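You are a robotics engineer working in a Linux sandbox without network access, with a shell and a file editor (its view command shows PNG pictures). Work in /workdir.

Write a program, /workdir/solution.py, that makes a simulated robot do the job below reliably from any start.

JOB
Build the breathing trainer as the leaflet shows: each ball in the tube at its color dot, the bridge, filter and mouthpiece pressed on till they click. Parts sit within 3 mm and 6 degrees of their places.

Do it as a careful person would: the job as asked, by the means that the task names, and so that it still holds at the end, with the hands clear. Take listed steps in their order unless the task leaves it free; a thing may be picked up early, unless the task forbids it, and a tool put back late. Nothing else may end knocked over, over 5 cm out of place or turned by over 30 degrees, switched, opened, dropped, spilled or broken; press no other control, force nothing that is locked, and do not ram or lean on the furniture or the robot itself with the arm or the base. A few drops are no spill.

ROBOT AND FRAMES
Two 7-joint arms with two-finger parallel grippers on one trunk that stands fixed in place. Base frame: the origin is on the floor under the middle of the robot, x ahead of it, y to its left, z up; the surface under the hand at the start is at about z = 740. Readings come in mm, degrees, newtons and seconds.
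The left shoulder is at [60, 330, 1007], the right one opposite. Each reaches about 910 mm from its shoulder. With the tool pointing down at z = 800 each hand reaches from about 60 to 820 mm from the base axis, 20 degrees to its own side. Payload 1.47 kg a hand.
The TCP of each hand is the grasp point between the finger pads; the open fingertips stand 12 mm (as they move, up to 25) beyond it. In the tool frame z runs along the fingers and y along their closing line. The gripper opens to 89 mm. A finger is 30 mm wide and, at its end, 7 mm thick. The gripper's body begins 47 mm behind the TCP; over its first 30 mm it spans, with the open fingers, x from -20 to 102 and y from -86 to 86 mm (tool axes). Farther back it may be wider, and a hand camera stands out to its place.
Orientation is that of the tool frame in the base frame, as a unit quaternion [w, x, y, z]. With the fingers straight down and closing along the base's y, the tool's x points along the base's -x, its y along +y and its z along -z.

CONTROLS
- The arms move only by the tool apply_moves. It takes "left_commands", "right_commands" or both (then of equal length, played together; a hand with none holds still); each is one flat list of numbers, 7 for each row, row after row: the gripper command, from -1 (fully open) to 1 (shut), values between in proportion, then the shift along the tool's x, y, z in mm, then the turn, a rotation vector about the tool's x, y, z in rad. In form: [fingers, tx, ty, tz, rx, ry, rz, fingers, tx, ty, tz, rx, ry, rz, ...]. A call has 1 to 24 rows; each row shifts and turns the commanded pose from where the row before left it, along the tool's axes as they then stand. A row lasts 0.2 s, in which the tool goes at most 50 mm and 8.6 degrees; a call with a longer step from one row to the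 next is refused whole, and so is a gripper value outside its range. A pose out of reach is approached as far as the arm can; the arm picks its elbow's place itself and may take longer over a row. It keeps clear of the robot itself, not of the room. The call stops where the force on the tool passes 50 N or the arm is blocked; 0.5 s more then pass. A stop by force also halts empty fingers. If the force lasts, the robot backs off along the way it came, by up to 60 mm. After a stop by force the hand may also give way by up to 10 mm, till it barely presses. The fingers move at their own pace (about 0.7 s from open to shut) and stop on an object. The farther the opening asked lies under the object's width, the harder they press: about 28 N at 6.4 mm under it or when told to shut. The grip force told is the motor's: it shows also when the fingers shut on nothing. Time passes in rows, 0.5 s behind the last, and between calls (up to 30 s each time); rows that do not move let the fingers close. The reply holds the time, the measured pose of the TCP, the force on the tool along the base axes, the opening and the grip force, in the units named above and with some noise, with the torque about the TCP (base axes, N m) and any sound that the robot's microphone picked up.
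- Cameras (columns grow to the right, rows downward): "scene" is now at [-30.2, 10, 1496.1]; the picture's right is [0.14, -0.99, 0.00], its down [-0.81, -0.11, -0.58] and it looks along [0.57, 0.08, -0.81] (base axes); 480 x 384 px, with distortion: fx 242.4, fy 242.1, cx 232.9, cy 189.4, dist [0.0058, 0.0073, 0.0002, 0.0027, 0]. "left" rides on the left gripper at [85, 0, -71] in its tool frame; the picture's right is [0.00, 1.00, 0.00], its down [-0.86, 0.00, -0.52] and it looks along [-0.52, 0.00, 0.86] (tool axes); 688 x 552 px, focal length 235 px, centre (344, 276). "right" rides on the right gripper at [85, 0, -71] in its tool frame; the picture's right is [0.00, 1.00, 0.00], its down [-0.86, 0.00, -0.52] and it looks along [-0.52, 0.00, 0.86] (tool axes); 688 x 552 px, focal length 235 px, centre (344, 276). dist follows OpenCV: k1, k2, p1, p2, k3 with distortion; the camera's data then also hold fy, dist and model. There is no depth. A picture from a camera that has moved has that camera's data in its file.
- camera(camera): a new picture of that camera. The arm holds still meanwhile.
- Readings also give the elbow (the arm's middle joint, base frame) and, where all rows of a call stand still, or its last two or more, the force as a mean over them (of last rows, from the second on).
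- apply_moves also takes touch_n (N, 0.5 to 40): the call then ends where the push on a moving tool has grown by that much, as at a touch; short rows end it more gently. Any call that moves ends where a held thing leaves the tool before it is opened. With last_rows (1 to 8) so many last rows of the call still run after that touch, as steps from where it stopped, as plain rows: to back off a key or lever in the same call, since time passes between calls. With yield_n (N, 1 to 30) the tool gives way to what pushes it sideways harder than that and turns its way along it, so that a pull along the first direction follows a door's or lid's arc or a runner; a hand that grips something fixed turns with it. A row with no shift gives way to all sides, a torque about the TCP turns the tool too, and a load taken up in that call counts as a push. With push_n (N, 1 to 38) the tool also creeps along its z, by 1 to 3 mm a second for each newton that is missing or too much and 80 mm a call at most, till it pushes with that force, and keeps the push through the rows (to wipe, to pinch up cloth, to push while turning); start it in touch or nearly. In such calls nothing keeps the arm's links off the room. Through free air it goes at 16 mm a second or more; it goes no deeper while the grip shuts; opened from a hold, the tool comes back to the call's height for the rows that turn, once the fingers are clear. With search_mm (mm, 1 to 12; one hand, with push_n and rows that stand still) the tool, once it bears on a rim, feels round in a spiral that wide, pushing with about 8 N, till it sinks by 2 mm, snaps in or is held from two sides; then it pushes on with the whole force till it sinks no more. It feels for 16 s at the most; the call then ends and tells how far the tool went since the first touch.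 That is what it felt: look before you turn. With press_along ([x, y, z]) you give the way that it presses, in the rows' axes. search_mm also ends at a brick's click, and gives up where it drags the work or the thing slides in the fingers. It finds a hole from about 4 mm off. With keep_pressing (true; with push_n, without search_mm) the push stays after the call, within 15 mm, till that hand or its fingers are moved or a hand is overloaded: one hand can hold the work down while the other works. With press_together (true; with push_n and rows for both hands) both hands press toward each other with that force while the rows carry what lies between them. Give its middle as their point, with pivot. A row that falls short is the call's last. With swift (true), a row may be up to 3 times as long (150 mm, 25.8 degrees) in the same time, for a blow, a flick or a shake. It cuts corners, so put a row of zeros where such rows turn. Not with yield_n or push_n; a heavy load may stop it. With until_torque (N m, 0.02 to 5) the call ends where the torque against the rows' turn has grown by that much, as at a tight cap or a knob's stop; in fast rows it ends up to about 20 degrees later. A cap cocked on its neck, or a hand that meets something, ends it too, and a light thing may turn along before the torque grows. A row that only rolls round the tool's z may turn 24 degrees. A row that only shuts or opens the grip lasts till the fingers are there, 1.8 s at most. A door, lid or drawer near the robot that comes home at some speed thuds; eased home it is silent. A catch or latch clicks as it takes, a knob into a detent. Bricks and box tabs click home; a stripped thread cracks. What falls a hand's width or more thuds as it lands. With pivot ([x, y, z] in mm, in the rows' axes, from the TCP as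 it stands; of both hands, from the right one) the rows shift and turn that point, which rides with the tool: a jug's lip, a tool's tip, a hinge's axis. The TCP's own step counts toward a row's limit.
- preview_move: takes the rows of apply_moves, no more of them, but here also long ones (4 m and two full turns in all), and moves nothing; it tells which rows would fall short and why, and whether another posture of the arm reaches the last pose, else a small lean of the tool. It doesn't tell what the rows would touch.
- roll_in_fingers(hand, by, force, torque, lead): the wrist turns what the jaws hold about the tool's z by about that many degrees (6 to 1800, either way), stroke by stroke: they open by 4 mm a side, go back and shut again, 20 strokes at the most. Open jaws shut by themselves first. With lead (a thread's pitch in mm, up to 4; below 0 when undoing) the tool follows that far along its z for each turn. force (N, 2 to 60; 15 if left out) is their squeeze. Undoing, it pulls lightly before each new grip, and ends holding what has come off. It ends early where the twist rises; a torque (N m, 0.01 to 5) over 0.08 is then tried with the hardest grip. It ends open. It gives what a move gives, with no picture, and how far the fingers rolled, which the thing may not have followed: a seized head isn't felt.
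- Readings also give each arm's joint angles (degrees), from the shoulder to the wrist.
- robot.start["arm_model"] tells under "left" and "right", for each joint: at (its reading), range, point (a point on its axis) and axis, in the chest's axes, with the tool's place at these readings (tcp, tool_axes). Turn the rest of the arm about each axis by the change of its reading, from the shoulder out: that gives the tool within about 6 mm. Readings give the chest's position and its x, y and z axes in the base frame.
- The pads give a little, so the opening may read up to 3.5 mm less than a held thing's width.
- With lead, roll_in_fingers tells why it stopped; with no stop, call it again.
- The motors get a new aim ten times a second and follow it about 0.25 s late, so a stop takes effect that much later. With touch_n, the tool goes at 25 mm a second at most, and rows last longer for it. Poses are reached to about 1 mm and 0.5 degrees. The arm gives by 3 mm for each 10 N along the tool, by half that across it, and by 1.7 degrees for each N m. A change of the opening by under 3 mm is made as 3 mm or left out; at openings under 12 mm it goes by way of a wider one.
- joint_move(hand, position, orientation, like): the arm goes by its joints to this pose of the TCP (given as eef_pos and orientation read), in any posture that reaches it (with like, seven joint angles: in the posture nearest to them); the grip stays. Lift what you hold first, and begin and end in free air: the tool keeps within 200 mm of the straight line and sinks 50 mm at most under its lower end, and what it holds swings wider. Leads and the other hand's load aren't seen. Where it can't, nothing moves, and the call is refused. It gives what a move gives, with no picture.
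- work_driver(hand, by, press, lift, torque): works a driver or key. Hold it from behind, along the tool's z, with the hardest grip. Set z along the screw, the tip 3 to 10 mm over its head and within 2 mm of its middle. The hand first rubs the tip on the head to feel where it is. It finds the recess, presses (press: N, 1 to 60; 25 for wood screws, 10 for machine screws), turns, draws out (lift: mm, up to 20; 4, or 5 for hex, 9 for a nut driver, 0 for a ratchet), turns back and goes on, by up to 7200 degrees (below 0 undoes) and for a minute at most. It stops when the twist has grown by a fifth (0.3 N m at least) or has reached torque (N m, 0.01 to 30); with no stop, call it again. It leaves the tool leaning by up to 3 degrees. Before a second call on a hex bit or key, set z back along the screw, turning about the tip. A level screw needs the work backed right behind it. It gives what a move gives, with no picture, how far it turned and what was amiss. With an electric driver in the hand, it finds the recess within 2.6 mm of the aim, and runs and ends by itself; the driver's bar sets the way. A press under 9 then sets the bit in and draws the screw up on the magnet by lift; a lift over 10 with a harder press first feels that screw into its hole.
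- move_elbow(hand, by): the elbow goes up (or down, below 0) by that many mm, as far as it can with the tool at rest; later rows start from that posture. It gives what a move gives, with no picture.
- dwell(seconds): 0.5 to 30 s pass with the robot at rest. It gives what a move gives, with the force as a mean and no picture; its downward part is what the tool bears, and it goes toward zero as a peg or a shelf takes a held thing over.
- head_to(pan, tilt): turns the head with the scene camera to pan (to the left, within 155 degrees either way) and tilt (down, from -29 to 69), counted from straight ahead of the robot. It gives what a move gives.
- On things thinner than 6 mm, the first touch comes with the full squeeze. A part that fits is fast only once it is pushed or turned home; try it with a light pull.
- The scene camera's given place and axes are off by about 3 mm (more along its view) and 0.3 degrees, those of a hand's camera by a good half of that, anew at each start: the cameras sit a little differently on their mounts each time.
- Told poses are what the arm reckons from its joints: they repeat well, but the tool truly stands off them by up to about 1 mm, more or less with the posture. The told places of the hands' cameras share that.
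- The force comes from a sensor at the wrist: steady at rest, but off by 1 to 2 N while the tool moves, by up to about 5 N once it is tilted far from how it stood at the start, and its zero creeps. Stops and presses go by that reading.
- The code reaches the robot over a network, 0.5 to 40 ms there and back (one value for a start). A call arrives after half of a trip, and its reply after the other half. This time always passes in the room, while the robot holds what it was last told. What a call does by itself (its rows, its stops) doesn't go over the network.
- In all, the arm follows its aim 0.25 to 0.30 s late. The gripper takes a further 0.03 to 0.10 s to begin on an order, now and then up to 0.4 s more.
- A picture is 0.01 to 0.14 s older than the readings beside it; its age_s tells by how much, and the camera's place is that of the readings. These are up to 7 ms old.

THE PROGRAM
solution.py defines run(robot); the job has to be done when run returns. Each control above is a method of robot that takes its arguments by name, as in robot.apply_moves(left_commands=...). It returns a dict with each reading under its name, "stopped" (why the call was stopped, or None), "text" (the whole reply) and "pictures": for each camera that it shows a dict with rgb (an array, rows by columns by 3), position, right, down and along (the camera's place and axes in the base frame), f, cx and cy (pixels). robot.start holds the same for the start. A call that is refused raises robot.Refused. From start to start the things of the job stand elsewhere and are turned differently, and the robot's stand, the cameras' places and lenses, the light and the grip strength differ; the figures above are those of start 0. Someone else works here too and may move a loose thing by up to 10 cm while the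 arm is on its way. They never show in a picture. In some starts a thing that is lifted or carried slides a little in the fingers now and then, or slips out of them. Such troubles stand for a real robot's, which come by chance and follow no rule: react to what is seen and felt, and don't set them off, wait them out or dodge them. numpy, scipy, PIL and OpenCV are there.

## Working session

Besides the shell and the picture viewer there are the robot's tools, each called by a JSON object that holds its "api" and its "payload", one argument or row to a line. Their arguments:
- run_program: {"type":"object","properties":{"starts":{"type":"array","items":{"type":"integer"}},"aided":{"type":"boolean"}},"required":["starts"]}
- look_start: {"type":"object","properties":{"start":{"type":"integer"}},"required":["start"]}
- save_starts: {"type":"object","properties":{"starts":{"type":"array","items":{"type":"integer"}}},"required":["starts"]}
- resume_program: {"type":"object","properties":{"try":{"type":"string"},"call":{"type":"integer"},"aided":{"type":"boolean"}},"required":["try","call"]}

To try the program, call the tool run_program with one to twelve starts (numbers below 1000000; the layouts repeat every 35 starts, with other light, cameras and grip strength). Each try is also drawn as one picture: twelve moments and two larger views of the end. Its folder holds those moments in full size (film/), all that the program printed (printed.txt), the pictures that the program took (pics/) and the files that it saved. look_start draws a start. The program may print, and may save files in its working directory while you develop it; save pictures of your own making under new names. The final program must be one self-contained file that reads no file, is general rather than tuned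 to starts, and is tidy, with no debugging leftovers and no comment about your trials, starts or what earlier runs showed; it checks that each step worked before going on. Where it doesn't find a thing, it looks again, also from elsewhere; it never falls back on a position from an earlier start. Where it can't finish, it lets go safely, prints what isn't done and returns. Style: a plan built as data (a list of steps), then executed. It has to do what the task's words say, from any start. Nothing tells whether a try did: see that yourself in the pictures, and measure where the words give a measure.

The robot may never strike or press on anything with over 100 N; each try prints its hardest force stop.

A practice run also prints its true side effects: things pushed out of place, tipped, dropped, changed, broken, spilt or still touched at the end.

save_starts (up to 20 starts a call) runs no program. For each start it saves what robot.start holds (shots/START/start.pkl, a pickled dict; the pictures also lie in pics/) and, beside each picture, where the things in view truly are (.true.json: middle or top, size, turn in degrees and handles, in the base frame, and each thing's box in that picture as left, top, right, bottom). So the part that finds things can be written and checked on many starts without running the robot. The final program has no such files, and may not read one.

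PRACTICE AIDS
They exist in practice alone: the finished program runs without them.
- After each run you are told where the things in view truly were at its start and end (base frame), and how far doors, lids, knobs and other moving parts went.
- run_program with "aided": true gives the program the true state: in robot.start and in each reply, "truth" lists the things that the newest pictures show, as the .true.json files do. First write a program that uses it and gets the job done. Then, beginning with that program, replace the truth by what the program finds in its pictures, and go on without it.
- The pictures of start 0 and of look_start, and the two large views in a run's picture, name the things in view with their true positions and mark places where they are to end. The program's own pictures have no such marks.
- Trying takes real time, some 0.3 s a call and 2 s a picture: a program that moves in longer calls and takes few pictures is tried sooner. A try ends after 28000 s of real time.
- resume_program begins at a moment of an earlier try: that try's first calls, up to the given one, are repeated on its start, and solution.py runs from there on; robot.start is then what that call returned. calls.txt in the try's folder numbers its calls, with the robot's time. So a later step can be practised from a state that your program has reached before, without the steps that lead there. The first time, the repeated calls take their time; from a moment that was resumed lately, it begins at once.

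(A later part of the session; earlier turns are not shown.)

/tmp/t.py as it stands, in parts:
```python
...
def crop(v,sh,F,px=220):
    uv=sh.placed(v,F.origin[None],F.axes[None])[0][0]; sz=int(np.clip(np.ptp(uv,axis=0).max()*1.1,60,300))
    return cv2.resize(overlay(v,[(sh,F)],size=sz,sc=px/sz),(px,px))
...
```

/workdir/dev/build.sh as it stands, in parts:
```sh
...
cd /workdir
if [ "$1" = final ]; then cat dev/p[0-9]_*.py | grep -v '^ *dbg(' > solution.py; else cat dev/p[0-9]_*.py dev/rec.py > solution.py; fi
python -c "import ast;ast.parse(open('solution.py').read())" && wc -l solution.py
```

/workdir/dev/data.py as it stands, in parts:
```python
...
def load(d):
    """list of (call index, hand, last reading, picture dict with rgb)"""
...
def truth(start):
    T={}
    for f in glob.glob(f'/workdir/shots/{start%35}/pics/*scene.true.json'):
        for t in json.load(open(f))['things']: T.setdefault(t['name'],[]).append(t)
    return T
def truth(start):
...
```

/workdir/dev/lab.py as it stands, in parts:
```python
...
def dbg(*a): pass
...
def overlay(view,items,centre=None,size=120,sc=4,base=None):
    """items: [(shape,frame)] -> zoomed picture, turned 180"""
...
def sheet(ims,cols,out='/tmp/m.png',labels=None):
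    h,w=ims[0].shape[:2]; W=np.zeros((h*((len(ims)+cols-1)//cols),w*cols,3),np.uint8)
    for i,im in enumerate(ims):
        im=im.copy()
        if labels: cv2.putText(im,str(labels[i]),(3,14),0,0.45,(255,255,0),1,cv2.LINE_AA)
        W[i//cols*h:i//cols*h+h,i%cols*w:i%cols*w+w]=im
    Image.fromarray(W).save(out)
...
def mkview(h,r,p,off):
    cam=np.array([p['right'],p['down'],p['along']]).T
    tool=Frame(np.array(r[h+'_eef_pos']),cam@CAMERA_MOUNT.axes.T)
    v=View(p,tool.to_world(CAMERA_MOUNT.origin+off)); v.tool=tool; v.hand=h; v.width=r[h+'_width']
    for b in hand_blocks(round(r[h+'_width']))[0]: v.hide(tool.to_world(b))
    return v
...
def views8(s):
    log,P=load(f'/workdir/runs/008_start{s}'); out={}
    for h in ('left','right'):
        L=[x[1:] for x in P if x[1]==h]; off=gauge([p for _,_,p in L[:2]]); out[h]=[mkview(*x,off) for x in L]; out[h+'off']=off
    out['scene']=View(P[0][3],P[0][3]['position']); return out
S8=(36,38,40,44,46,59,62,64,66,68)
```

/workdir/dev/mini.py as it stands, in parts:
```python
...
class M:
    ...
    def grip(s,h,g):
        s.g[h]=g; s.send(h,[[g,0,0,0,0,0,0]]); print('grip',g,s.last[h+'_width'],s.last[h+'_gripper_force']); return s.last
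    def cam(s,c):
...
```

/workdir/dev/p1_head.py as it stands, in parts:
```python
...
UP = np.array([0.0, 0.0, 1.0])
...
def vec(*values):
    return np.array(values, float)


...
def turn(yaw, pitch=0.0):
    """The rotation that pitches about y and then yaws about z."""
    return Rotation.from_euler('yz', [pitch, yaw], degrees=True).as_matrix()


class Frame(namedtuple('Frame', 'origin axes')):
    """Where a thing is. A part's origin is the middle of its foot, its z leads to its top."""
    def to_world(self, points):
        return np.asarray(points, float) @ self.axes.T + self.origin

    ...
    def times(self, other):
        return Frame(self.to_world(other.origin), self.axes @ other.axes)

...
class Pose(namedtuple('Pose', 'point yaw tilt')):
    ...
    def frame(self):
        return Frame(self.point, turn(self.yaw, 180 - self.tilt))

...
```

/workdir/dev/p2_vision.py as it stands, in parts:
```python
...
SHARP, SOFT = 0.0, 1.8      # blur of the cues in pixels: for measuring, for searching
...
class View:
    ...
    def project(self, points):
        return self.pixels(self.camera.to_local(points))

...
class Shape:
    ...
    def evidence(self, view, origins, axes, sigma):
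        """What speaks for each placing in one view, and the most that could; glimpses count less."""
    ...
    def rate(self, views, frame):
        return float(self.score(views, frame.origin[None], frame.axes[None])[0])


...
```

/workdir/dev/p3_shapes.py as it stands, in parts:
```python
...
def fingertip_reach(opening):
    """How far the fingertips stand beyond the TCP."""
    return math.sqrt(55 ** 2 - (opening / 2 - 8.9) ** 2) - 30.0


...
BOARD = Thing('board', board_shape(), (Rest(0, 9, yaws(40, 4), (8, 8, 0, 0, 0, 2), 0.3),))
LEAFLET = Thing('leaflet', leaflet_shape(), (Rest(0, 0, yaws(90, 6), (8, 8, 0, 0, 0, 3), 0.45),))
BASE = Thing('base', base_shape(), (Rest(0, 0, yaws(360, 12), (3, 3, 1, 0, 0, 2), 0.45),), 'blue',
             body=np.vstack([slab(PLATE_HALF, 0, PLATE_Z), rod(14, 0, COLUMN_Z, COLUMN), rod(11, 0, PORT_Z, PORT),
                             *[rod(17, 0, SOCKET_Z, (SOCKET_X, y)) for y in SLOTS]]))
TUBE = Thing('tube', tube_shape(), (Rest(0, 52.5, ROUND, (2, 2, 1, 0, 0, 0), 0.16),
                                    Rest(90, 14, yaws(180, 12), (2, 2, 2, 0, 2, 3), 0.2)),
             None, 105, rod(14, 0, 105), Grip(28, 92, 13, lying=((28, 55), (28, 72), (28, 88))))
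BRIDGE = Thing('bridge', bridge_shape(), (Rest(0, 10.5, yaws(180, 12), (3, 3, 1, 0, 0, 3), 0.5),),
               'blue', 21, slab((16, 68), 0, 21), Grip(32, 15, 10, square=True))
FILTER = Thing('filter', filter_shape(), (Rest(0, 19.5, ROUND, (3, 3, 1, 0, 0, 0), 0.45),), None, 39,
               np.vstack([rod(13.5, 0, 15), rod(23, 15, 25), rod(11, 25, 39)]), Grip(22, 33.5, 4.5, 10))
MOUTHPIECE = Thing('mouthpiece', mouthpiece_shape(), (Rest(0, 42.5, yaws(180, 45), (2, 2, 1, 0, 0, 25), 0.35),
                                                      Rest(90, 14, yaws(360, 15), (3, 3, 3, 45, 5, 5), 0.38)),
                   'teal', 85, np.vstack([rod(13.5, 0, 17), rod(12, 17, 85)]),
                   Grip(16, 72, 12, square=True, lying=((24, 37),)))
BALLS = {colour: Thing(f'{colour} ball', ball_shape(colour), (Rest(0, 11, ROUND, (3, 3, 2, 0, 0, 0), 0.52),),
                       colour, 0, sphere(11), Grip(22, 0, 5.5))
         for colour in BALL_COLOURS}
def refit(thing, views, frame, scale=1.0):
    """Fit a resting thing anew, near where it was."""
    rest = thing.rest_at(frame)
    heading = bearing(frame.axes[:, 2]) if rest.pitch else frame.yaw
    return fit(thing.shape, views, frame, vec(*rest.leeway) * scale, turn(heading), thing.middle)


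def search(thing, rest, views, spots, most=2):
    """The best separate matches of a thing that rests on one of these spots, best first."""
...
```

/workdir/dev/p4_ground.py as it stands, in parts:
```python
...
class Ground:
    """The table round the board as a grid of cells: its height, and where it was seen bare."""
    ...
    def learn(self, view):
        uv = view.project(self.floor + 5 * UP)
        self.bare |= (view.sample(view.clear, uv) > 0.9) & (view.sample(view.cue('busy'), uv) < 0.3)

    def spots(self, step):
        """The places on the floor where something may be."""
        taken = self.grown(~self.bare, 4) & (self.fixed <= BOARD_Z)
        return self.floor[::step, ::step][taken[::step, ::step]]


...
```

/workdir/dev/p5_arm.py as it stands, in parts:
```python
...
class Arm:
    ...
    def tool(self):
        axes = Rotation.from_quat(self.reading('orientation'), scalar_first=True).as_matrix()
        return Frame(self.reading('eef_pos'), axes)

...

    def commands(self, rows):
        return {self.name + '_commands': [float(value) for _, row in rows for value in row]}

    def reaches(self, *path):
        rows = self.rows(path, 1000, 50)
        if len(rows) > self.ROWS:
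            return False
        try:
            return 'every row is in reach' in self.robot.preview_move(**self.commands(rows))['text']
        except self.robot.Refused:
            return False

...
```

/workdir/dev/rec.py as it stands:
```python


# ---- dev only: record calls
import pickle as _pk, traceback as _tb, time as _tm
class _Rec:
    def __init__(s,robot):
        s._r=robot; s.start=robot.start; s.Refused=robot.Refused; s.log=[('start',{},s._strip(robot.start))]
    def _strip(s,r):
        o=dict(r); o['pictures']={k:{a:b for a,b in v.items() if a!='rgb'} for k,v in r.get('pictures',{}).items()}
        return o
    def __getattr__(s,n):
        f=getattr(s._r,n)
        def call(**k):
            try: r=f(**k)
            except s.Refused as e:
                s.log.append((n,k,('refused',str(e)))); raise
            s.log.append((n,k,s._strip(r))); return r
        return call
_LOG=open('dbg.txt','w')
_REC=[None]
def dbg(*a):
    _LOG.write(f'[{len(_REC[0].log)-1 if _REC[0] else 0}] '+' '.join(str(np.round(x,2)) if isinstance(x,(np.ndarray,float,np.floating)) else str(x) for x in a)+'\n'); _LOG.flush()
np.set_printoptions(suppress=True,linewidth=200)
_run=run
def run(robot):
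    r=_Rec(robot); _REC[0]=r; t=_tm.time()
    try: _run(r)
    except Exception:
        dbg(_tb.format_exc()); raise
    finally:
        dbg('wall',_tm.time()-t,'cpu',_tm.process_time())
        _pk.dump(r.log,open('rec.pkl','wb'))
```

View /workdir/runs/010_start72/film.png

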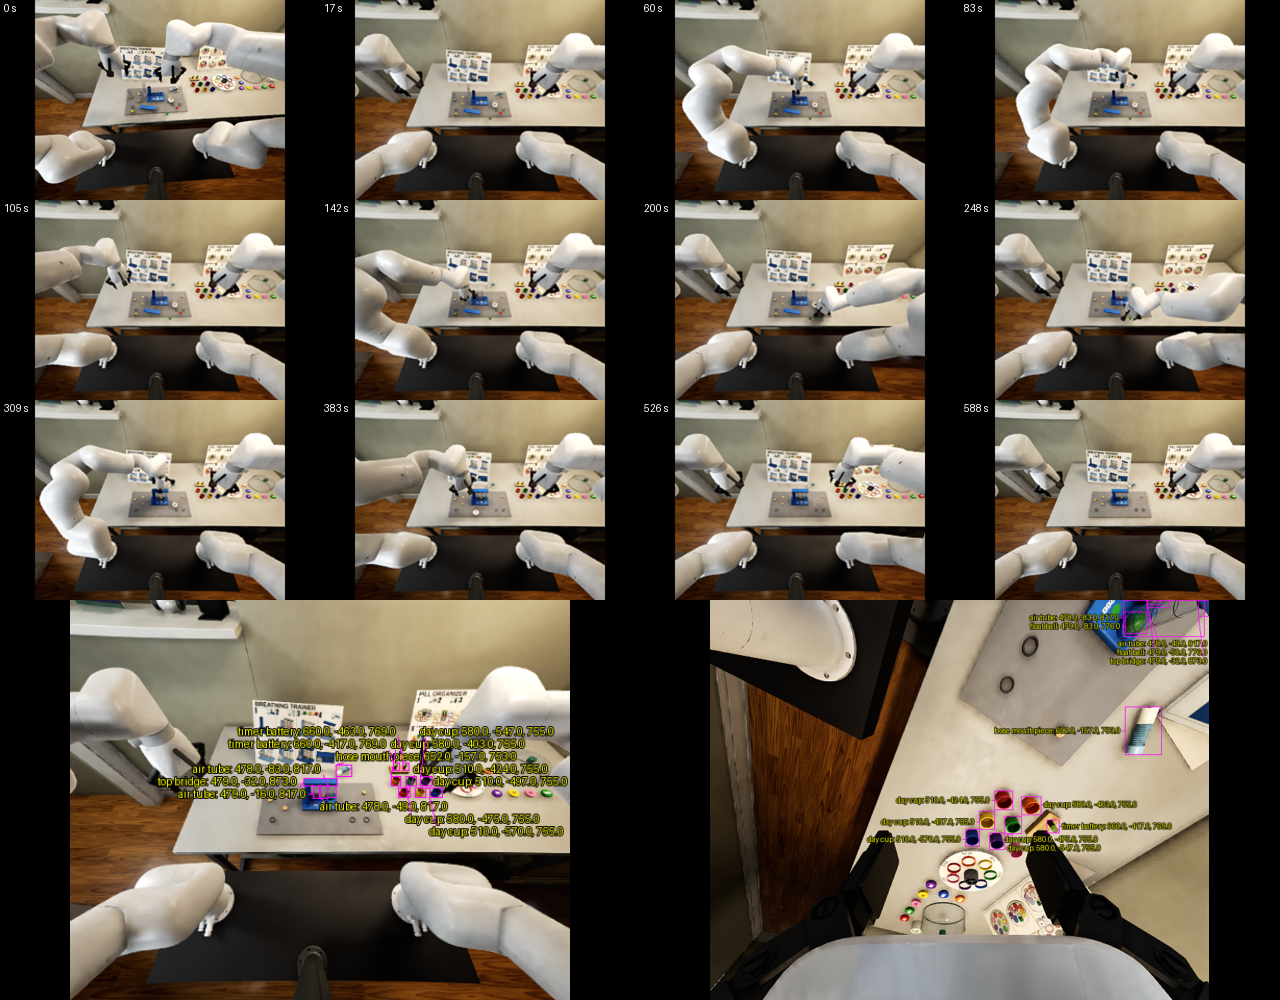

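```bash
cd /workdir && cat dev/lab.py dev/data.py; ls runs/010_start72/pics | tr '\n' ' '; grep -n "camera" runs/010_start72/calls.txt | sed -n 30,70p | cut -c1-80
```

```text
# offline bench: loads the solution parts into one namespace
import sys,glob,os
sys.path.insert(0,'/workdir/dev')
from data import *
def dbg(*a): pass
for _f in sorted(glob.glob('/workdir/dev/p[0-9]_*.py')): exec(compile(open(_f).read(),_f,'exec'))
np.set_printoptions(suppress=True,linewidth=200,precision=2)
CAM_AXES=np.array([[0,1,0],[-0.856,0,-0.517],[-0.517,0,0.856]]).T
def overlay(view,items,centre=None,size=120,sc=4,base=None):
    """items: [(shape,frame)] -> zoomed picture, turned 180"""
    if centre is None:
        uv=items[0][0].placed(view,items[0][1].origin[None],items[0][1].axes[None])[0][0]; centre=(uv.min(0)+uv.max(0))/2
    c=np.round(centre).astype(int); o=c-size//2
    src=view.rgb if base is None else base
    src=src*(0.6+0.4*view.clear[...,None])
    im=cv2.warpAffine(np.clip(src,0,255).astype(np.uint8),np.array([[sc,0,-o[0]*sc],[0,sc,-o[1]*sc]],float),(int(size*sc),int(size*sc)),flags=cv2.INTER_CUBIC)
    for sh,fr in items:
        uv,run,shown=[a[0] for a in sh.placed(view,fr.origin[None],fr.axes[None])]
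        for p,s,cue,w in zip(uv,shown,sh.cues,sh.weight):
            if s>0.5: cv2.circle(im,tuple(np.round((p-o)*sc*16).astype(int).tolist()),20,(255,0,255) if cue in('edge','line') else (0,255,0) if w>0 else (255,80,0),-1,cv2.LINE_AA,4)
    return np.ascontiguousarray(im[::-1,::-1])
def sheet(ims,cols,out='/tmp/m.png',labels=None):
    h,w=ims[0].shape[:2]; W=np.zeros((h*((len(ims)+cols-1)//cols),w*cols,3),np.uint8)
    for i,im in enumerate(ims):
        im=im.copy()
        if labels: cv2.putText(im,str(labels[i]),(3,14),0,0.45,(255,255,0),1,cv2.LINE_AA)
        W[i//cols*h:i//cols*h+h,i%cols*w:i%cols*w+w]=im
    Image.fromarray(W).save(out)
I0=Frame(np.zeros(3),np.eye(3))
def toolview(p):
    q=dict(p); q['right'],q['down'],q['along']=CAMERA_MOUNT.axes.T
    return View(q,CAMERA_MOUNT.origin)
def gauge(pics): return -fit(FINGERS,[toolview(p) for p in pics],I0,[2,2,2,0,0,0]).frame.origin
def mkview(h,r,p,off):
    cam=np.array([p['right'],p['down'],p['along']]).T
    tool=Frame(np.array(r[h+'_eef_pos']),cam@CAMERA_MOUNT.axes.T)
    v=View(p,tool.to_world(CAMERA_MOUNT.origin+off)); v.tool=tool; v.hand=h; v.width=r[h+'_width']
    for b in hand_blocks(round(r[h+'_width']))[0]: v.hide(tool.to_world(b))
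    return v
import pickle
def views5(s,h):
    b,L=pickle.load(open(f'/workdir/runs/005_start{s}/log.pkl','rb')); L=[x for x in L if x[0]==h]
    off=gauge([p for _,_,p in L[:4]]); return Frame(vec(b[0],b[1],749),np.eye(3)),[mkview(*x,off) for x in L]
def views8(s):
    log,P=load(f'/workdir/runs/008_start{s}'); out={}
    for h in ('left','right'):
        L=[x[1:] for x in P if x[1]==h]; off=gauge([p for _,_,p in L[:2]]); out[h]=[mkview(*x,off) for x in L]; out[h+'off']=off
    out['scene']=View(P[0][3],P[0][3]['position']); return out
S8=(36,38,40,44,46,59,62,64,66,68)
import pickle,glob,json,os,numpy as np
from PIL import Image
def load(d):
    """list of (call index, hand, last reading, picture dict with rgb)"""
    log=pickle.load(open(d+'/rec.pkl','rb'))
    files=sorted(f for f in glob.glob(d+'/pics/*.png') if not os.path.basename(f).startswith('000_'))
    out=[];last=log[0][2];k=0
    for i,(n,kw,r) in enumerate(log):
        if i==0 or isinstance(r,tuple): continue
        if n=='camera':
            h=kw['camera']; p=dict(r['pictures'][h])
            assert files[k].endswith(h+'.png'),(files[k],h)
            p['rgb']=np.array(Image.open(files[k]).convert('RGB')); p['file']=files[k]; k+=1
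            out.append((i,h,last,p))
        elif 'left_eef_pos' in r: last=r
    return log,out
def truth(start):
    T={}
    for f in glob.glob(f'/workdir/shots/{start%35}/pics/*scene.true.json'):
        for t in json.load(open(f))['things']: T.setdefault(t['name'],[]).append(t)
    return T
def truth(start):
    seen={}
    for f in glob.glob(f'/workdir/shots/{start%35}/pics/*.true.json'):
        for t in json.load(open(f))['things']: seen[t['name'],tuple(t['centre'])]=t
    for d in glob.glob(f'/workdir/runs/008_start*'):
        if int(d.split('start')[1])%35==start%35:
            for n,k,r in pickle.load(open(d+'/rec.pkl','rb')):
                if isinstance(r,dict):
                    for t in r.get('truth',[]):
                        if not any(a==t['name'] and np.linalg.norm(np.subtract(c,t['centre']))<8 for a,c in seen): seen[t['name'],tuple(t['centre'])]=t
    T={}
    for (n,c),t in seen.items(): T.setdefault(n,[]).append(t)
    return T
000_left.json 000_left.png 000_right.json 000_right.png 000_scene.json 000_scene.png 003_scene.json 003_scene.png 005_scene.json 005_scene.png 011_left.json 011_left.png 015_left.json 015_left.png 023_right.json 023_right.png 028_right.json 028_right.png 036_left.json 036_left.png 047_left.json 047_left.png 063_left.json 063_left.png 067_left.json 067_left.png 078_left.json 078_left.png 091_left.json 091_left.png 097_left.json 097_left.png 102_left.json 102_left.png 110_right.json 110_right.png 114_right.json 114_right.png 122_left.json 122_left.png 132_left.json 132_left.png 145_left.json 145_left.png 152_right.json 152_right.png 158_right.json 158_right.png 163_right.json 163_right.png 170_left.json 170_left.png 175_left.json 175_left.png 181_right.json 181_right.png 190_right.json 190_right.png 200_right.json 200_right.png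 207_left.json 207_left.png 215_left.json 215_left.png 225_left.json 225_left.png 232_right.json 232_right.png 240_right.json 240_right.png 250_right.json 250_right.png 256_left.json 256_left.png 266_left.json 266_left.png 298_left.json 298_left.png 305_right.json 305_right.png 314_right.json 314_right.png 320_right.json 320_right.png 327_right.json 327_right.png 331_right.json 331_right.png 339_left.json 339_left.png 343_left.json 343_left.png 347_left.json 347_left.png 360_left.json 360_left.png 364_left.json 364_left.png 371_right.json 371_right.png 375_right.json 375_right.png 382_left.json 382_left.png 391_left.json 391_left.png 395_left.json 395_left.png 417_left.json 417_left.png 425_left.json 425_left.png 429_left.json 429_left.png 436_right.json 436_right.png 440_right.json 440_right.png 446_left.json 446_left.png 456_left.json 456_left.png 460_left.json 460_left.png 464_left.json 464_left.png 478_left.json 478_left.png 485_left.json 485_left.png 489_left.json 489_left.png 496_right.json 496_right.png 501_right.json 501_right.png 506_right.json 506_right.png 510_right.json 510_right.png 517_left.json 517_left.png 521_left.json 521_left.png 527_left.json 527_left.png 531_left.json 531_left.png 538_right.json 538_right.png 542_right.json 542_right.png 196:196 240.8 s camera
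202:202 248.8 s camera
210:210 258.8 s camera
219:219 267.4 s camera
225:225 275.0 s camera
234:234 285.5 s camera
264:264 320.2 s camera
270:270 328.7 s camera
279:279 339.8 s camera
284:284 344.1 s camera
291:291 350.9 s camera
295:295 354.5 s camera
302:302 362.1 s camera
306:306 365.4 s camera
310:310 371.6 s camera
322:322 383.8 s camera
326:326 386.3 s camera
333:333 393.0 s camera
337:337 396.3 s camera
343:343 406.0 s camera
352:352 415.8 s camera
356:356 418.8 s camera
377:377 443.2 s camera
384:384 449.8 s camera
388:388 452.4 s camera
395:395 459.4 s camera
399:399 462.7 s camera
405:405 472.5 s camera
414:414 482.6 s camera
418:418 485.7 s camera
422:422 488.9 s camera
435:435 504.5 s camera
442:442 511.8 s camera
446:446 514.4 s camera
453:453 522.9 s camera
457:457 526.2 s camera
462:462 532.6 s camera
466:466 536.3 s camera
473:473 542.9 s camera
477:477 545.7 s camera
482:482 557.9 s camera
```

```bash
cd /workdir && cat > dev/raw.py <<'E'
# raw.py run cols scale crop(x0,y0,x1,y1 in upright picture or -) calls...
from lab import *
d=glob.glob(f'/workdir/runs/{sys.argv[1]}*')[0]; cols=int(sys.argv[2]); sc=float(sys.argv[3]); crop=sys.argv[4]
log,P=load(d); P={c:p for c,h,r,p in P}; ims=[]
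for c in map(int,sys.argv[5:]):
    im=P[c]['rgb']; im=im if 'dist' in P[c] else im[::-1,::-1]
    if crop!='-': x0,y0,x1,y1=map(int,crop.split(',')); im=im[y0:y1,x0:x1]
    ims.append(cv2.resize(np.ascontiguousarray(im),None,fx=sc,fy=sc,interpolation=cv2.INTER_CUBIC if sc>1 else cv2.INTER_AREA))
sheet(ims,cols,labels=sys.argv[5:])
E
dev/py dev/raw.py 010 3 1.8 224,170,464,370 279 284 352 356 377 414 418 422 435
```

```text
(no output)
```

View /tmp/m.png

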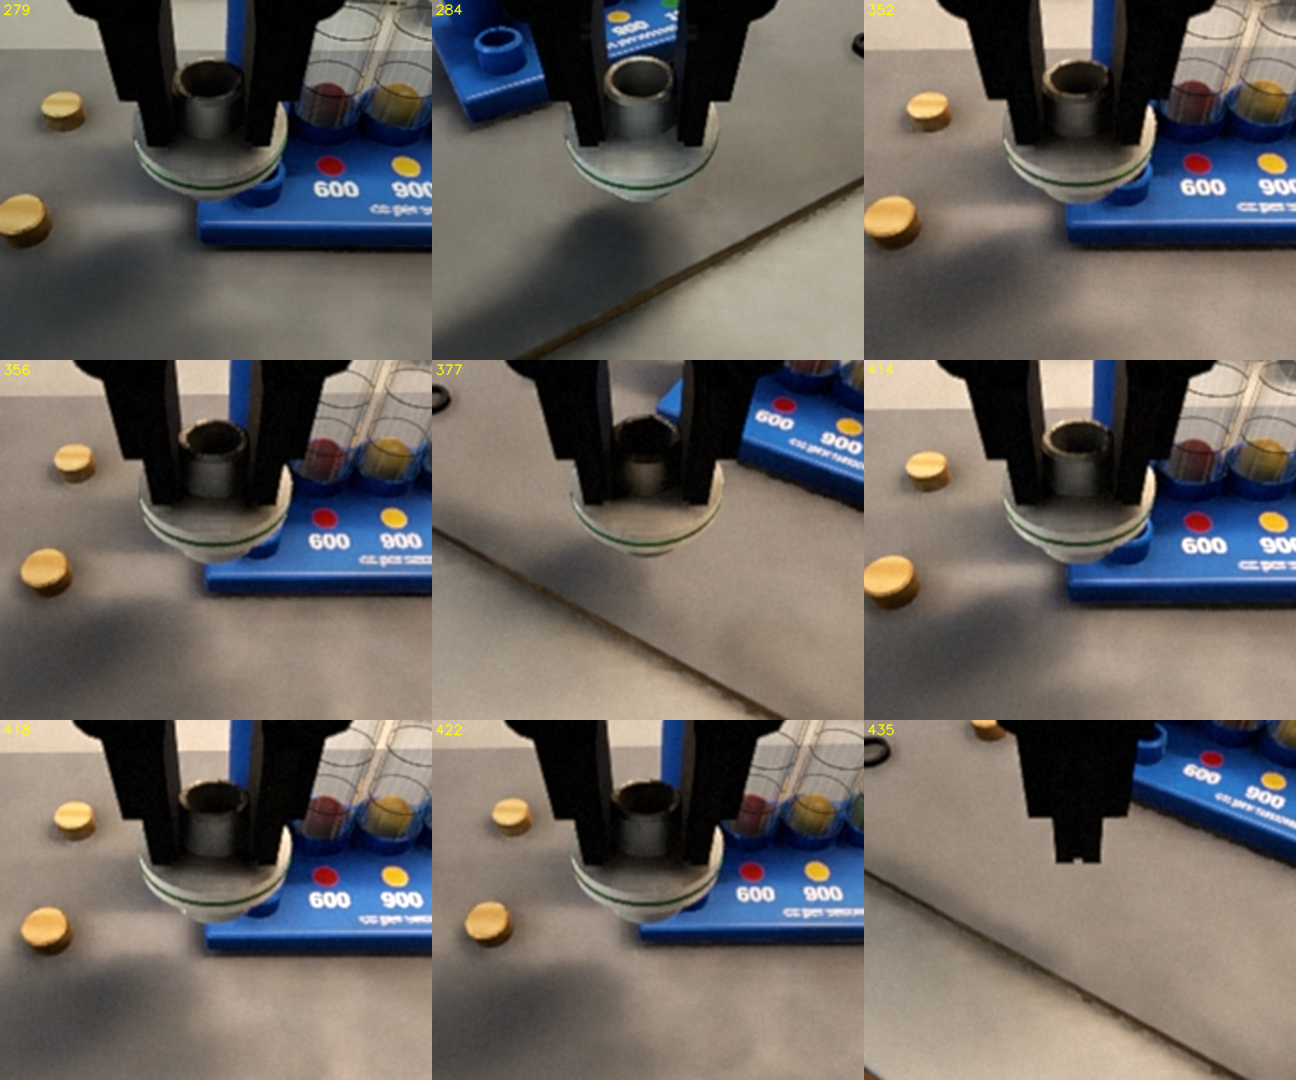

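```bash
cd /workdir && cat > dev/calls.py <<'E'
# calls.py run from to
from lab import *
d=glob.glob(f'/workdir/runs/{sys.argv[1]}*')[0]
log=pickle.load(open(d+'/rec.pkl','rb'))
for i in range(int(sys.argv[2]),min(len(log),int(sys.argv[3])+1)):
    n,k,r=log[i]
    h='left' if 'left_commands' in k or k.get('hand')=='left' or k.get('camera')=='left' else 'right' if 'right_commands' in k or k.get('hand')=='right' or k.get('camera')=='right' else globals().get('h','left')
    if isinstance(r,tuple): print(i,n,r); continue
    rows=len(k.get(h+'_commands',[]))//7
    if n=='preview_move': print(i,n,r['text'][:150].replace('\n',' ')); continue
    if h+'_eef_pos' not in r: print(i,n,k); continue
    print(i,n[:5],h[0],rows,{a:b for a,b in k.items() if 'commands' not in a and a not in('like','position','orientation','hand')},'t',r['time'],r[h+'_eef_pos'],'F',r[h+'_force'],'M',r[h+'_moment'],'w',r[h+'_width'],r[h+'_gripper_force'],r['stopped'] or '',[l for l in r['text'].splitlines() if l.startswith('heard')] or '')
E
dev/py dev/calls.py 010 312 318;dev/py dev/calls.py 010 423 438
```

```text
312 apply l 1 {} t 373.3 [332.2, -2.9, 850.2] F [-0.3, -0.1, 0.2] M [0.02, -0.04, -0.01] w 38.1 0.1  
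313 apply l 10 {'touch_n': 5} t 375.9 [332.3, -3.1, 803.1] F [-0.2, -0.2, -0.2] M [0.04, -0.03, -0.01] w 38.1 0.0  
314 apply l 1 {} t 376.8 [332.3, -3.2, 803.3] F [-0.2, -0.6, 0.3] M [0.09, -0.04, 0.01] w 20.8 28.3  
315 apply l 2 {} t 377.7 [332.4, -2.7, 821.6] F [-0.5, 0.0, -0.5] M [0.02, -0.08, -0.02] w 19.8 0.0  
316 apply l 7 {} t 378.4 [331.9, -3.0, 832.9] F [-0.3, -0.2, -0.2] M [0.04, -0.04, 0.0] w 0.0 22.5 stopped in row 1 (left hand): the held thing left the tool; the commanded pose is now the measured one 
317 apply l 3 {} t 379.5 [331.6, -3.0, 858.1] F [0.2, -0.2, -0.3] M [0.04, 0.01, 0.0] w 0.0 22.7  
318 apply l 1 {} t 380.8 [332.0, -2.9, 857.9] F [0.0, -0.2, -0.4] M [0.05, -0.01, 0.0] w 88.3 0.0  
423 apply l 3 {} t 490.4 [422.1, 19.4, 873.3] F [-0.2, -0.6, -0.6] M [0.1, -0.04, 0.01] w 20.8 28.1  
424 apply l 3 {'touch_n': 5} t 491.6 [422.4, 18.8, 863.0] F [0.4, -0.3, -0.3] M [0.05, 0.05, 0.0] w 20.8 27.9  
425 dwell l 0 {'seconds': 0.5} t 492.6 [422.3, 18.9, 862.7] F [-0.1, -0.3, -0.1] M [0.05, -0.01, 0.0] w 20.8 28.1  
426 apply l 10 {'touch_n': 3.5} t 495.1 [421.9, 19.6, 844.3] F [0.2, -0.3, -0.5] M [0.05, 0.03, 0.0] w 20.8 27.9  
427 apply l 3 {} t 496.2 [422.5, 19.3, 843.0] F [0.1, 0.1, -0.4] M [-0.01, 0.02, 0.0] w 20.8 27.7  
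428 apply l 3 {} t 497.3 [422.5, 19.4, 841.9] F [0.1, 0.1, -0.3] M [0.0, 0.01, 0.0] w 20.8 28.0  
429 apply l 3 {} t 498.4 [422.4, 19.4, 840.0] F [-0.1, 0.0, -0.1] M [0.0, -0.02, 0.0] w 20.8 27.7  
430 dwell l 0 {'seconds': 0.5} t 499.4 [422.4, 19.4, 840.0] F [0.0, -0.1, -0.4] M [0.03, 0.0, 0.01] w 20.8 27.9  
431 apply l 3 {} t 500.5 [423.1, 19.7, 865.5] F [-0.1, -0.3, -0.4] M [0.06, -0.01, 0.0] w 20.8 27.8  
432 preview_move every row is in reach
433 apply l 11 {} t 503.5 [322.0, -6.7, 849.8] F [0.3, -0.4, -0.1] M [0.05, 0.04, 0.01] w 12.8 2.2  
434 dwell l 0 {'seconds': 0.5} t 504.5 [322.4, -5.8, 849.8] F [-0.5, 0.0, -0.3] M [0.0, -0.08, 0.0] w 0.0 22.8  ['heard: thud, thud']
435 camera {'camera': 'left'}
436 apply l 1 {} t 505.8 [322.3, -5.8, 849.8] F [-0.4, -0.2, 0.0] M [0.03, -0.07, -0.01] w 36.8 0.1  
437 apply l 3 {} t 506.9 [322.0, -6.4, 879.7] F [0.3, -0.3, -0.1] M [0.06, 0.04, 0.0] w 36.8 0.1  
438 apply l 1 {} t 508.1 [322.0, -6.4, 879.6] F [0.1, -0.2, -0.3] M [0.04, 0.01, 0.0] w 89.0 0.1  
```

```bash
cd /workdir
python - <<'E'
p='dev/rec.py';s=open(p).read()
s=s.replace("_run=run\n","""_FITS=[]
_fit=fit
def fit(shape,views,guess,*a,**k):
    m=_fit(shape,views,guess,*a,**k)
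    if len(views)==1 or len(views)>2:
        name=[t.name for t in (BOARD,LEAFLET,BASE,TUBE,BRIDGE,FILTER,MOUTHPIECE,*BALLS.values()) if t.shape is shape]
        _FITS.append((len(_REC[0].log)-1,name[0] if name else '',len(views),tuple(views[0].camera),tuple(guess),tuple(m.frame),m.score))
    return m
_run=run
""")
s=s.replace("_pk.dump(r.log,open('rec.pkl','wb'))","_pk.dump(r.log,open('rec.pkl','wb')); _pk.dump(_FITS,open('fits.pkl','wb'))")
open(p,'w').write(s)
E
cat >> dev/lab.py <<'E'
THINGS={t.name:t for t in (BOARD,LEAFLET,BASE,TUBE,BRIDGE,FILTER,MOUTHPIECE,*BALLS.values())}
class Run:
    def __init__(s,key):
        s.dir=glob.glob(f'/workdir/runs/{key}*')[0]; s.log,P=load(s.dir); s.P={c:(h,r,p) for c,h,r,p in P}; s.off={}
        for l in open(s.dir+'/dbg.txt'):
            w=l.replace('[',' ').replace(']',' ').split()
            if len(w)>2 and w[1]=='lens': s.off[w[2]]=vec(*map(float,w[3:6]))
        f=s.dir+'/fits.pkl'; s.fits=pickle.load(open(f,'rb')) if os.path.exists(f) else []
    def view(s,c):
        h,r,p=s.P[c]; return mkview(h,r,p,s.off[h])
    def tool(s,c):
        h,r,p=s.P[c]; return s.view(c).tool
E
cat > /tmp/t1.py <<'E'
from lab import *
R=Run('010')
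def nominal(thing,v,tilt):
    g=thing.grip; contact=vec(0,0,fingertip_reach(g.width)-g.bite)
    up=turn(0,180-tilt).T@UP
    axes=turn(0,180-tilt).T@turn(-90 if g.square else 0)
    return v.tool.times(Frame(contact-up*g.height,axes))
ims=[]
for c,th,t in ((279,FILTER,10),(284,FILTER,10),(352,FILTER,10),(414,FILTER,10)):
    v=R.view(c); f=nominal(th,v,t); ims.append(overlay(v,[(th.shape,f)],size=110,sc=4))
v=R.view(234); f=nominal(BRIDGE,v,0); ims.append(overlay(v,[(BRIDGE.shape,f)],size=220,sc=2))
v=R.view(40); f=nominal(TUBE,v,0); ims.append(overlay(v,[(TUBE.shape,f)],size=220,sc=2))
sheet(ims,3)
E
dev/py /tmp/t1.py
```

```text
(no output)
```

View /tmp/m.png

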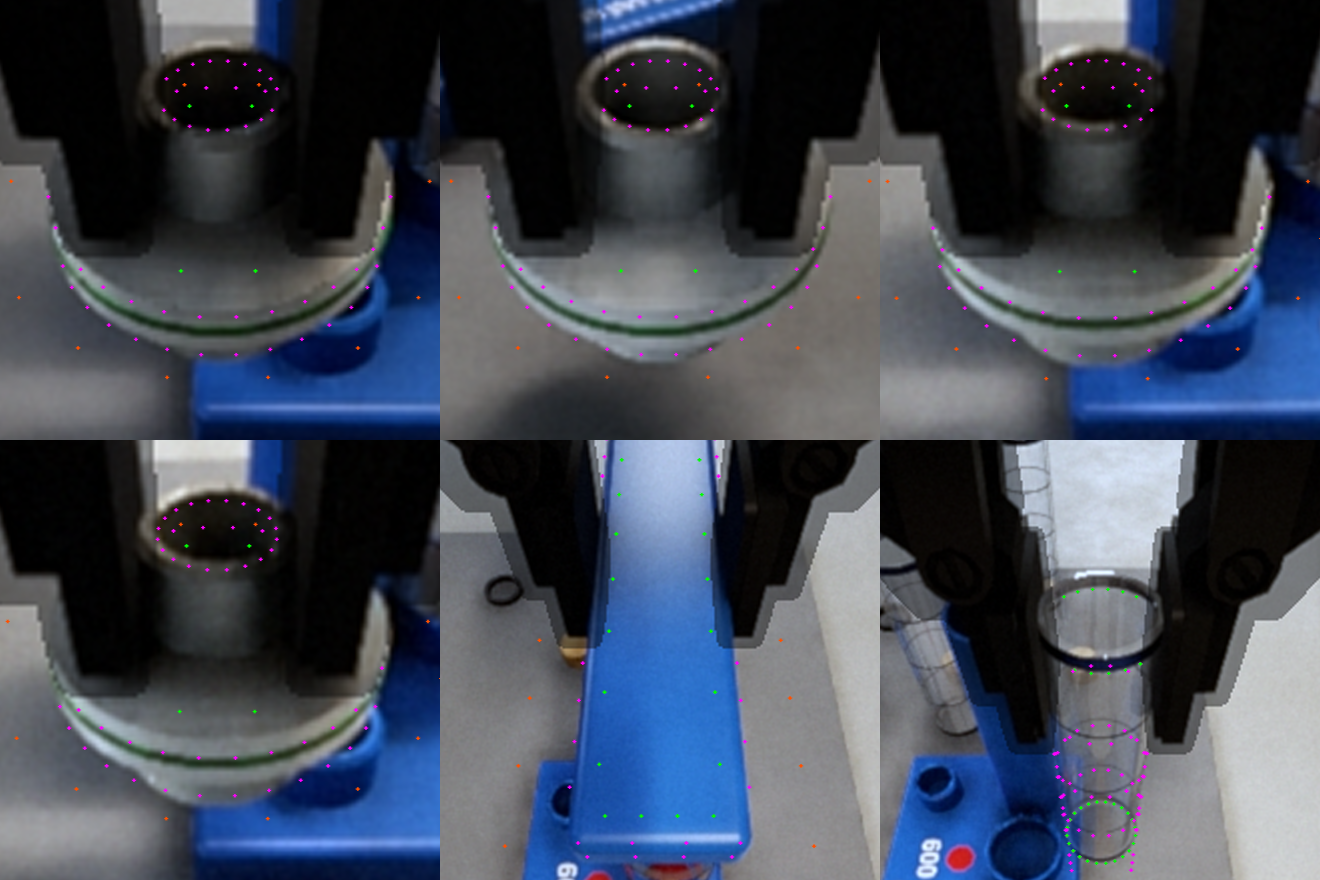

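```bash
cd /workdir && cat > /tmp/t2.py <<'E'
from lab import *
R=Run('010')
ims=[]
for c,p in ((270,(409.4,-159.16)),(310,(335.76,0.38)),(343,(335.86,.96))):
    v=R.view(c); f=Frame(vec(*p,749),np.eye(3)); ims.append(overlay(v,[],centre=v.project(f.to_world((0,0,22))),size=88,sc=5))
for c,p in ((270,(409.4,-159.16)),(310,(335.76,0.38)),(343,(335.86,.96))):
    v=R.view(c); f=Frame(vec(*p,749),np.eye(3)); ims.append(overlay(v,[(FILTER.shape,f)],centre=v.project(f.to_world((0,0,22))),size=88,sc=5))
sheet(ims,3)
E
dev/py /tmp/t2.py
```

```text
(no output)
```

View /tmp/m.png

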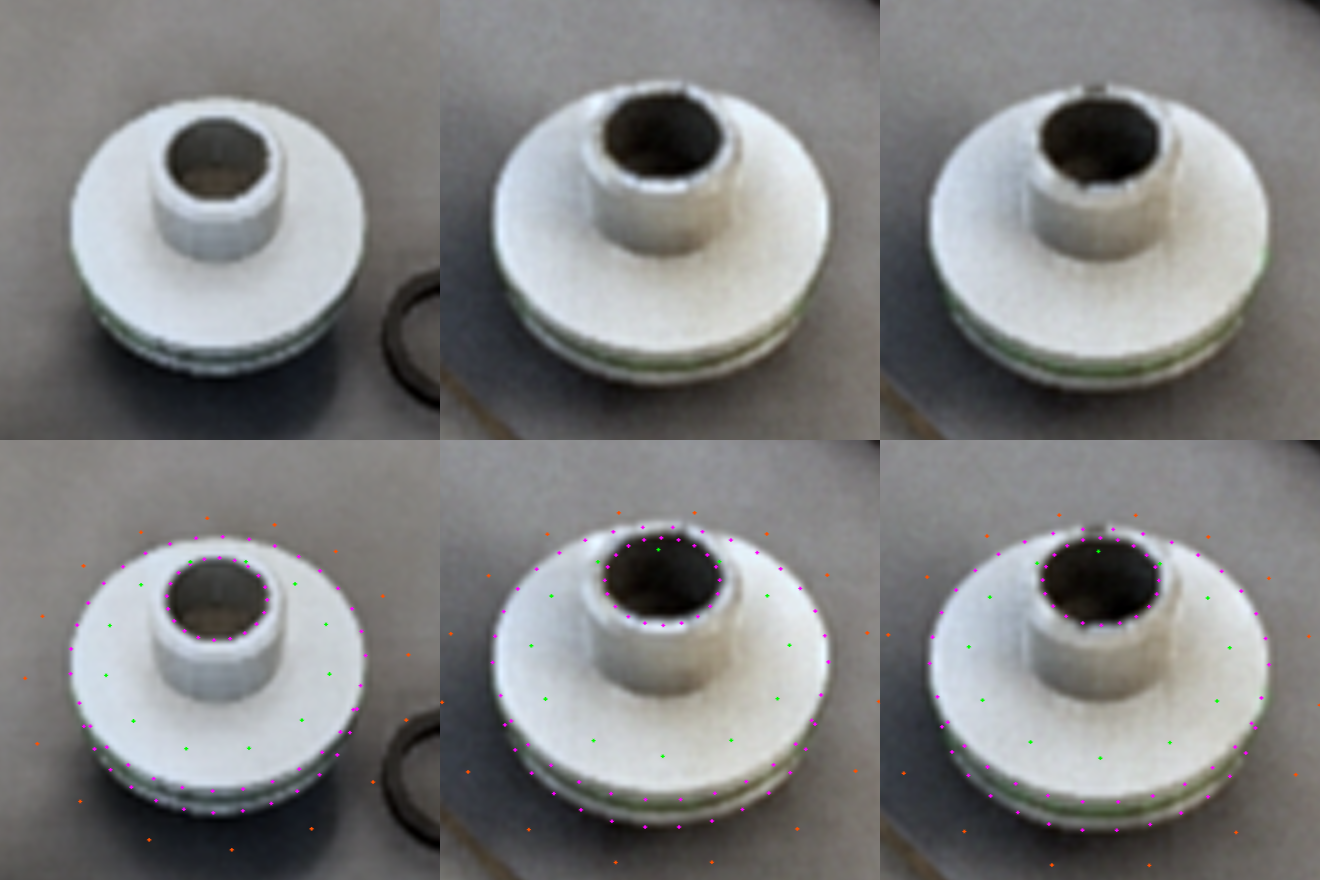

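```bash
cd /workdir && cat > /tmp/t3.py <<'E'
from lab import *
R=Run('010')
print(list(R.P)[:8])
V=[R.view(c) for c in list(R.P)[2:6]]
ims=[]
for p in ((430,83),(470,190),(534,66)):
    f=Frame(vec(*p,749),np.eye(3)); m=refit(TUBE,V,f)
    print(p,m.frame.origin,m.score,[round(TUBE.shape.rate([v],refit(TUBE,[v],f).frame),2) for v in V],[ (TUBE.shape.evidence(v,m.frame.origin[None],m.frame.axes[None],0).ravel()) for v in V])
    for v in V: ims.append(overlay(v,[],centre=v.project(f.to_world((0,0,52))),size=100,sc=3))
sheet(ims,4)
E
dev/py /tmp/t3.py
```

```text
[3, 5, 10, 14, 21, 25, 31, 40]
(430, 83) [429.53  82.67 750.26] 0.16022886335849762 [0.22, 0.17, 0.35, 0.0] [array([0.22, 1.  ], dtype=float32), array([0.13, 1.  ], dtype=float32), array([0.14, 1.  ], dtype=float32), array([0., 0.], dtype=float32)]
(470, 190) [470.52 189.73 749.13] 0.21206237375736237 [0.26, 0.21, 0.13, 0.0] [array([0.26, 1.  ], dtype=float32), array([0.22, 1.  ], dtype=float32), array([0.03, 0.36], dtype=float32), array([0., 0.], dtype=float32)]
(534, 66) [534.69  65.13 749.71] 0.2566545307636261 [0.38, 0.4, 0.2, 0.1] [array([0.35, 0.93], dtype=float32), array([0.38, 1.  ], dtype=float32), array([0.07, 1.  ], dtype=float32), array([0.01, 0.16], dtype=float32)]
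```

View /tmp/m.png

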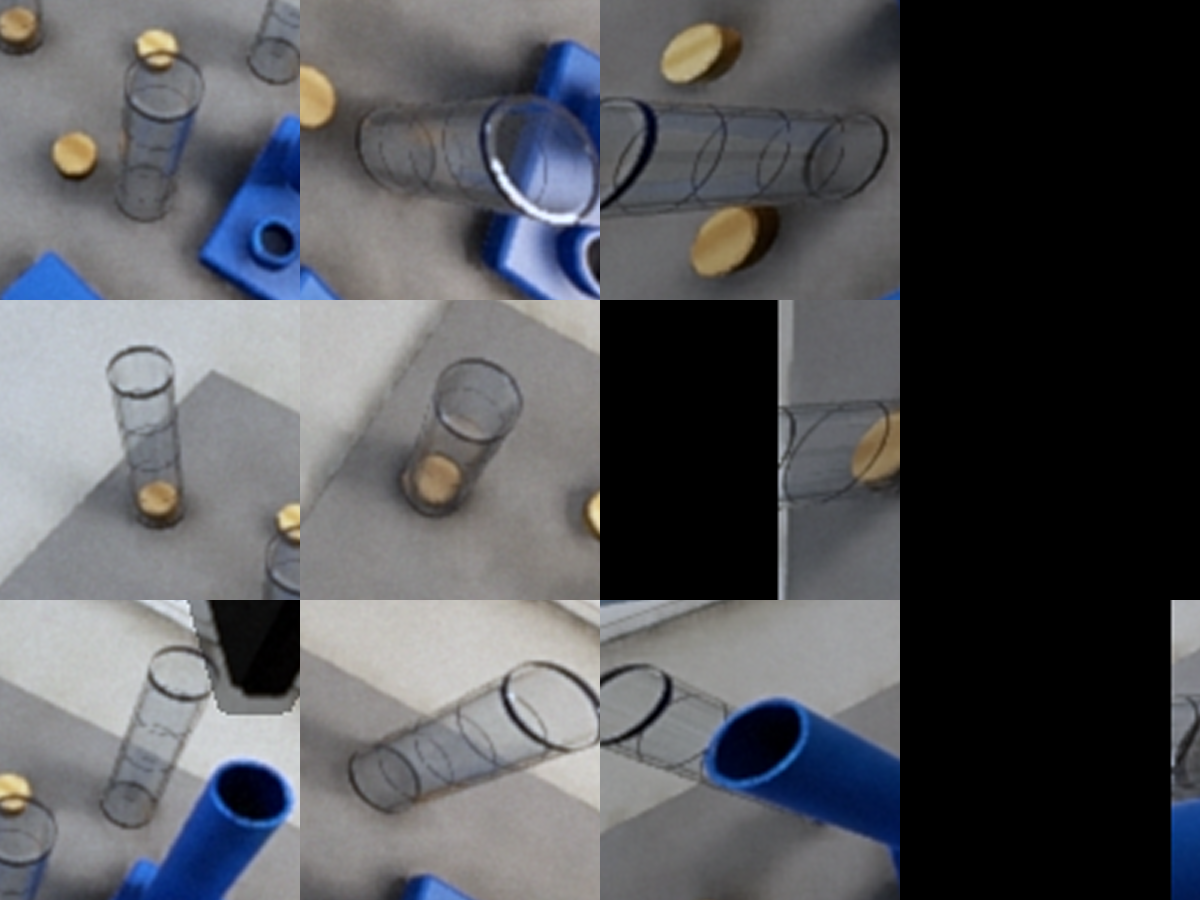

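```bash
cd /workdir && cat dev/t_search.py; cat > /tmp/t4.py <<'E'
from lab import *
import time
def loose(shape,views,frame,slack=1.6,n=5):
    g=np.linspace(-slack,slack,n); tot=np.zeros(2)
    for v in views:
        sh=np.array([(a,b,0) for a in g for b in g])@v.camera.axes.T
        e=shape.evidence(v,frame.origin+sh,np.tile(frame.axes,(len(sh),1,1)),SHARP); tot+=e[:,e[0].argmax()]
    return tot[0]/max(tot[1]+0.05,0.75*min(len(views),2))
out=[]
def sets():
    R=Run('010'); yield 72,[R.view(c) for c in list(R.P)[2:6]]
    for s in S8:
        V=views8(s); yield s,V['left'][:2]+V['right'][:2]
for s,V in sets():
    T=truth(s); b=T['trainer kit board'][0]['centre']
    board=refit(BOARD,V,Frame(vec(b[0]-3,b[1],749),np.eye(3)),0.4).frame
    l=T['breathing trainer leaflet'][0]; lf=Frame(vec(*l['centre'][:2],740),turn(l['turn']+90 if 'turn' in l else 0)); lf=Frame(lf.to_world((-98,0,0)),lf.axes)
    G=Ground(board,lf)
    for v in V: G.learn(v)
    row=[]
    for rest in TUBE.rests:
        for m in search(TUBE,rest,V,G.spots(3 if rest.pitch else 2),5 if not rest.pitch else 2):
            c=m.frame.to_world(TUBE.middle); d=min(np.linalg.norm(c-t['centre']) for t in T['air tube'])
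            row.append((d<7,rest.pitch,round(m.score,2),round(loose(TUBE.shape,V,m.frame),2))); out.append((s,d<7,rest.pitch,tuple(m.frame)))
    print(s,' '.join(f"{'T' if a else 'f'}{'L' if p else ''}:{x}/{y:.2f}" for a,p,x,y in row),flush=True)
pickle.dump(out,open('/tmp/tubecands.pkl','wb'))
E
dev/py /tmp/t4.py
```

```text
from lab import *
import time
for s in S8:
    V=views8(s); T=truth(s); sc=[V['scene']]
    bc=np.array(T['trainer kit board'][0]['centre'],float)
    le=search(LEAFLET,LEAFLET.rests[0],sc,lattice(bc+(230,0,0),(150,250),12,TABLE_Z),1)
    VV=[V[h][i] for h in ('left','right') for i in eval(sys.argv[1])]
    G=Ground(Frame(bc,np.eye(3)),le[0].frame)
    for v in VV: G.learn(v)
    b=search(BASE,BASE.rests[0],VV,G.spots(3),2)
    line=f'{s} base {b[0].score:.2f} {b[1].score:.2f}'; t0=time.time()
    for th,tn in [(TUBE,'air tube'),(BRIDGE,'top bridge'),(FILTER,'air filter'),(MOUTHPIECE,'hose mouthpiece'),(BALLS['yellow'],'float ball'),(BALLS['red'],'float ball'),(BALLS['green'],'float ball')]:
        o=[]
        for rest in th.rests:
            sp=G.spots(3 if len(rest.yaws)>4 else 2); sp=sp[~(abs(b[0].frame.to_local(sp)[:,:2])<PLATE_HALF).all(1)]
            for m in search(th,rest,VV,sp,4 if th is TUBE and not rest.pitch else 2):
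                c=m.frame.to_world(th.middle); e=min(np.linalg.norm(c-t['centre']) for t in T[tn])
                o.append(f"{'L' if rest.pitch else ''}{m.score*100:.0f}"+(f"({e:.0f})" if e<10 else '' if e>30 else '~'))
        line+=f' |{th.name[:2]} '+' '.join(o)
    print(line,flush=True)
72 T:0.26/0.26 T:0.21/0.21 T:0.15/0.21 f:0.11/0.11 f:0.09/0.10 fL:0.18/0.19 fL:0.14/0.14
36 T:0.33/0.33 T:0.3/0.30 T:0.2/0.22 f:0.14/0.15 f:0.09/0.09 fL:0.13/0.13 fL:0.13/0.13
38 T:0.31/0.32 T:0.24/0.24 T:0.23/0.24 f:0.16/0.16 f:0.12/0.13 fL:0.17/0.18 fL:0.12/0.12
40 T:0.26/0.26 T:0.21/0.21 T:0.2/0.20 f:0.16/0.16 f:0.12/0.14 fL:0.17/0.18 fL:0.12/0.12
44 T:0.38/0.38 T:0.25/0.26 f:0.16/0.16 T:0.11/0.16 f:0.11/0.13 fL:0.18/0.19 fL:0.12/0.13
46 T:0.27/0.28 T:0.25/0.26 T:0.17/0.17 f:0.16/0.16 f:0.1/0.12 fL:0.16/0.17 fL:0.12/0.12
59 T:0.24/0.24 T:0.17/0.17 f:0.17/0.17 f:0.12/0.12 f:0.09/0.10 TL:0.34/0.39 fL:0.13/0.13
62 T:0.27/0.27 T:0.17/0.20 f:0.16/0.16 f:0.11/0.11 f:0.08/0.10 TL:0.34/0.34 fL:0.18/0.18
64 T:0.28/0.32 T:0.27/0.27 T:0.26/0.26 f:0.16/0.17 f:0.08/0.09 fL:0.18/0.19 fL:0.12/0.12
66 T:0.25/0.25 T:0.25/0.25 f:0.17/0.17 f:0.1/0.11 f:0.08/0.08 TL:0.33/0.35 fL:0.18/0.18
68 T:0.31/0.41 T:0.21/0.22 T:0.18/0.18 f:0.16/0.16 f:0.12/0.13 fL:0.18/0.19 fL:0.11/0.11
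```

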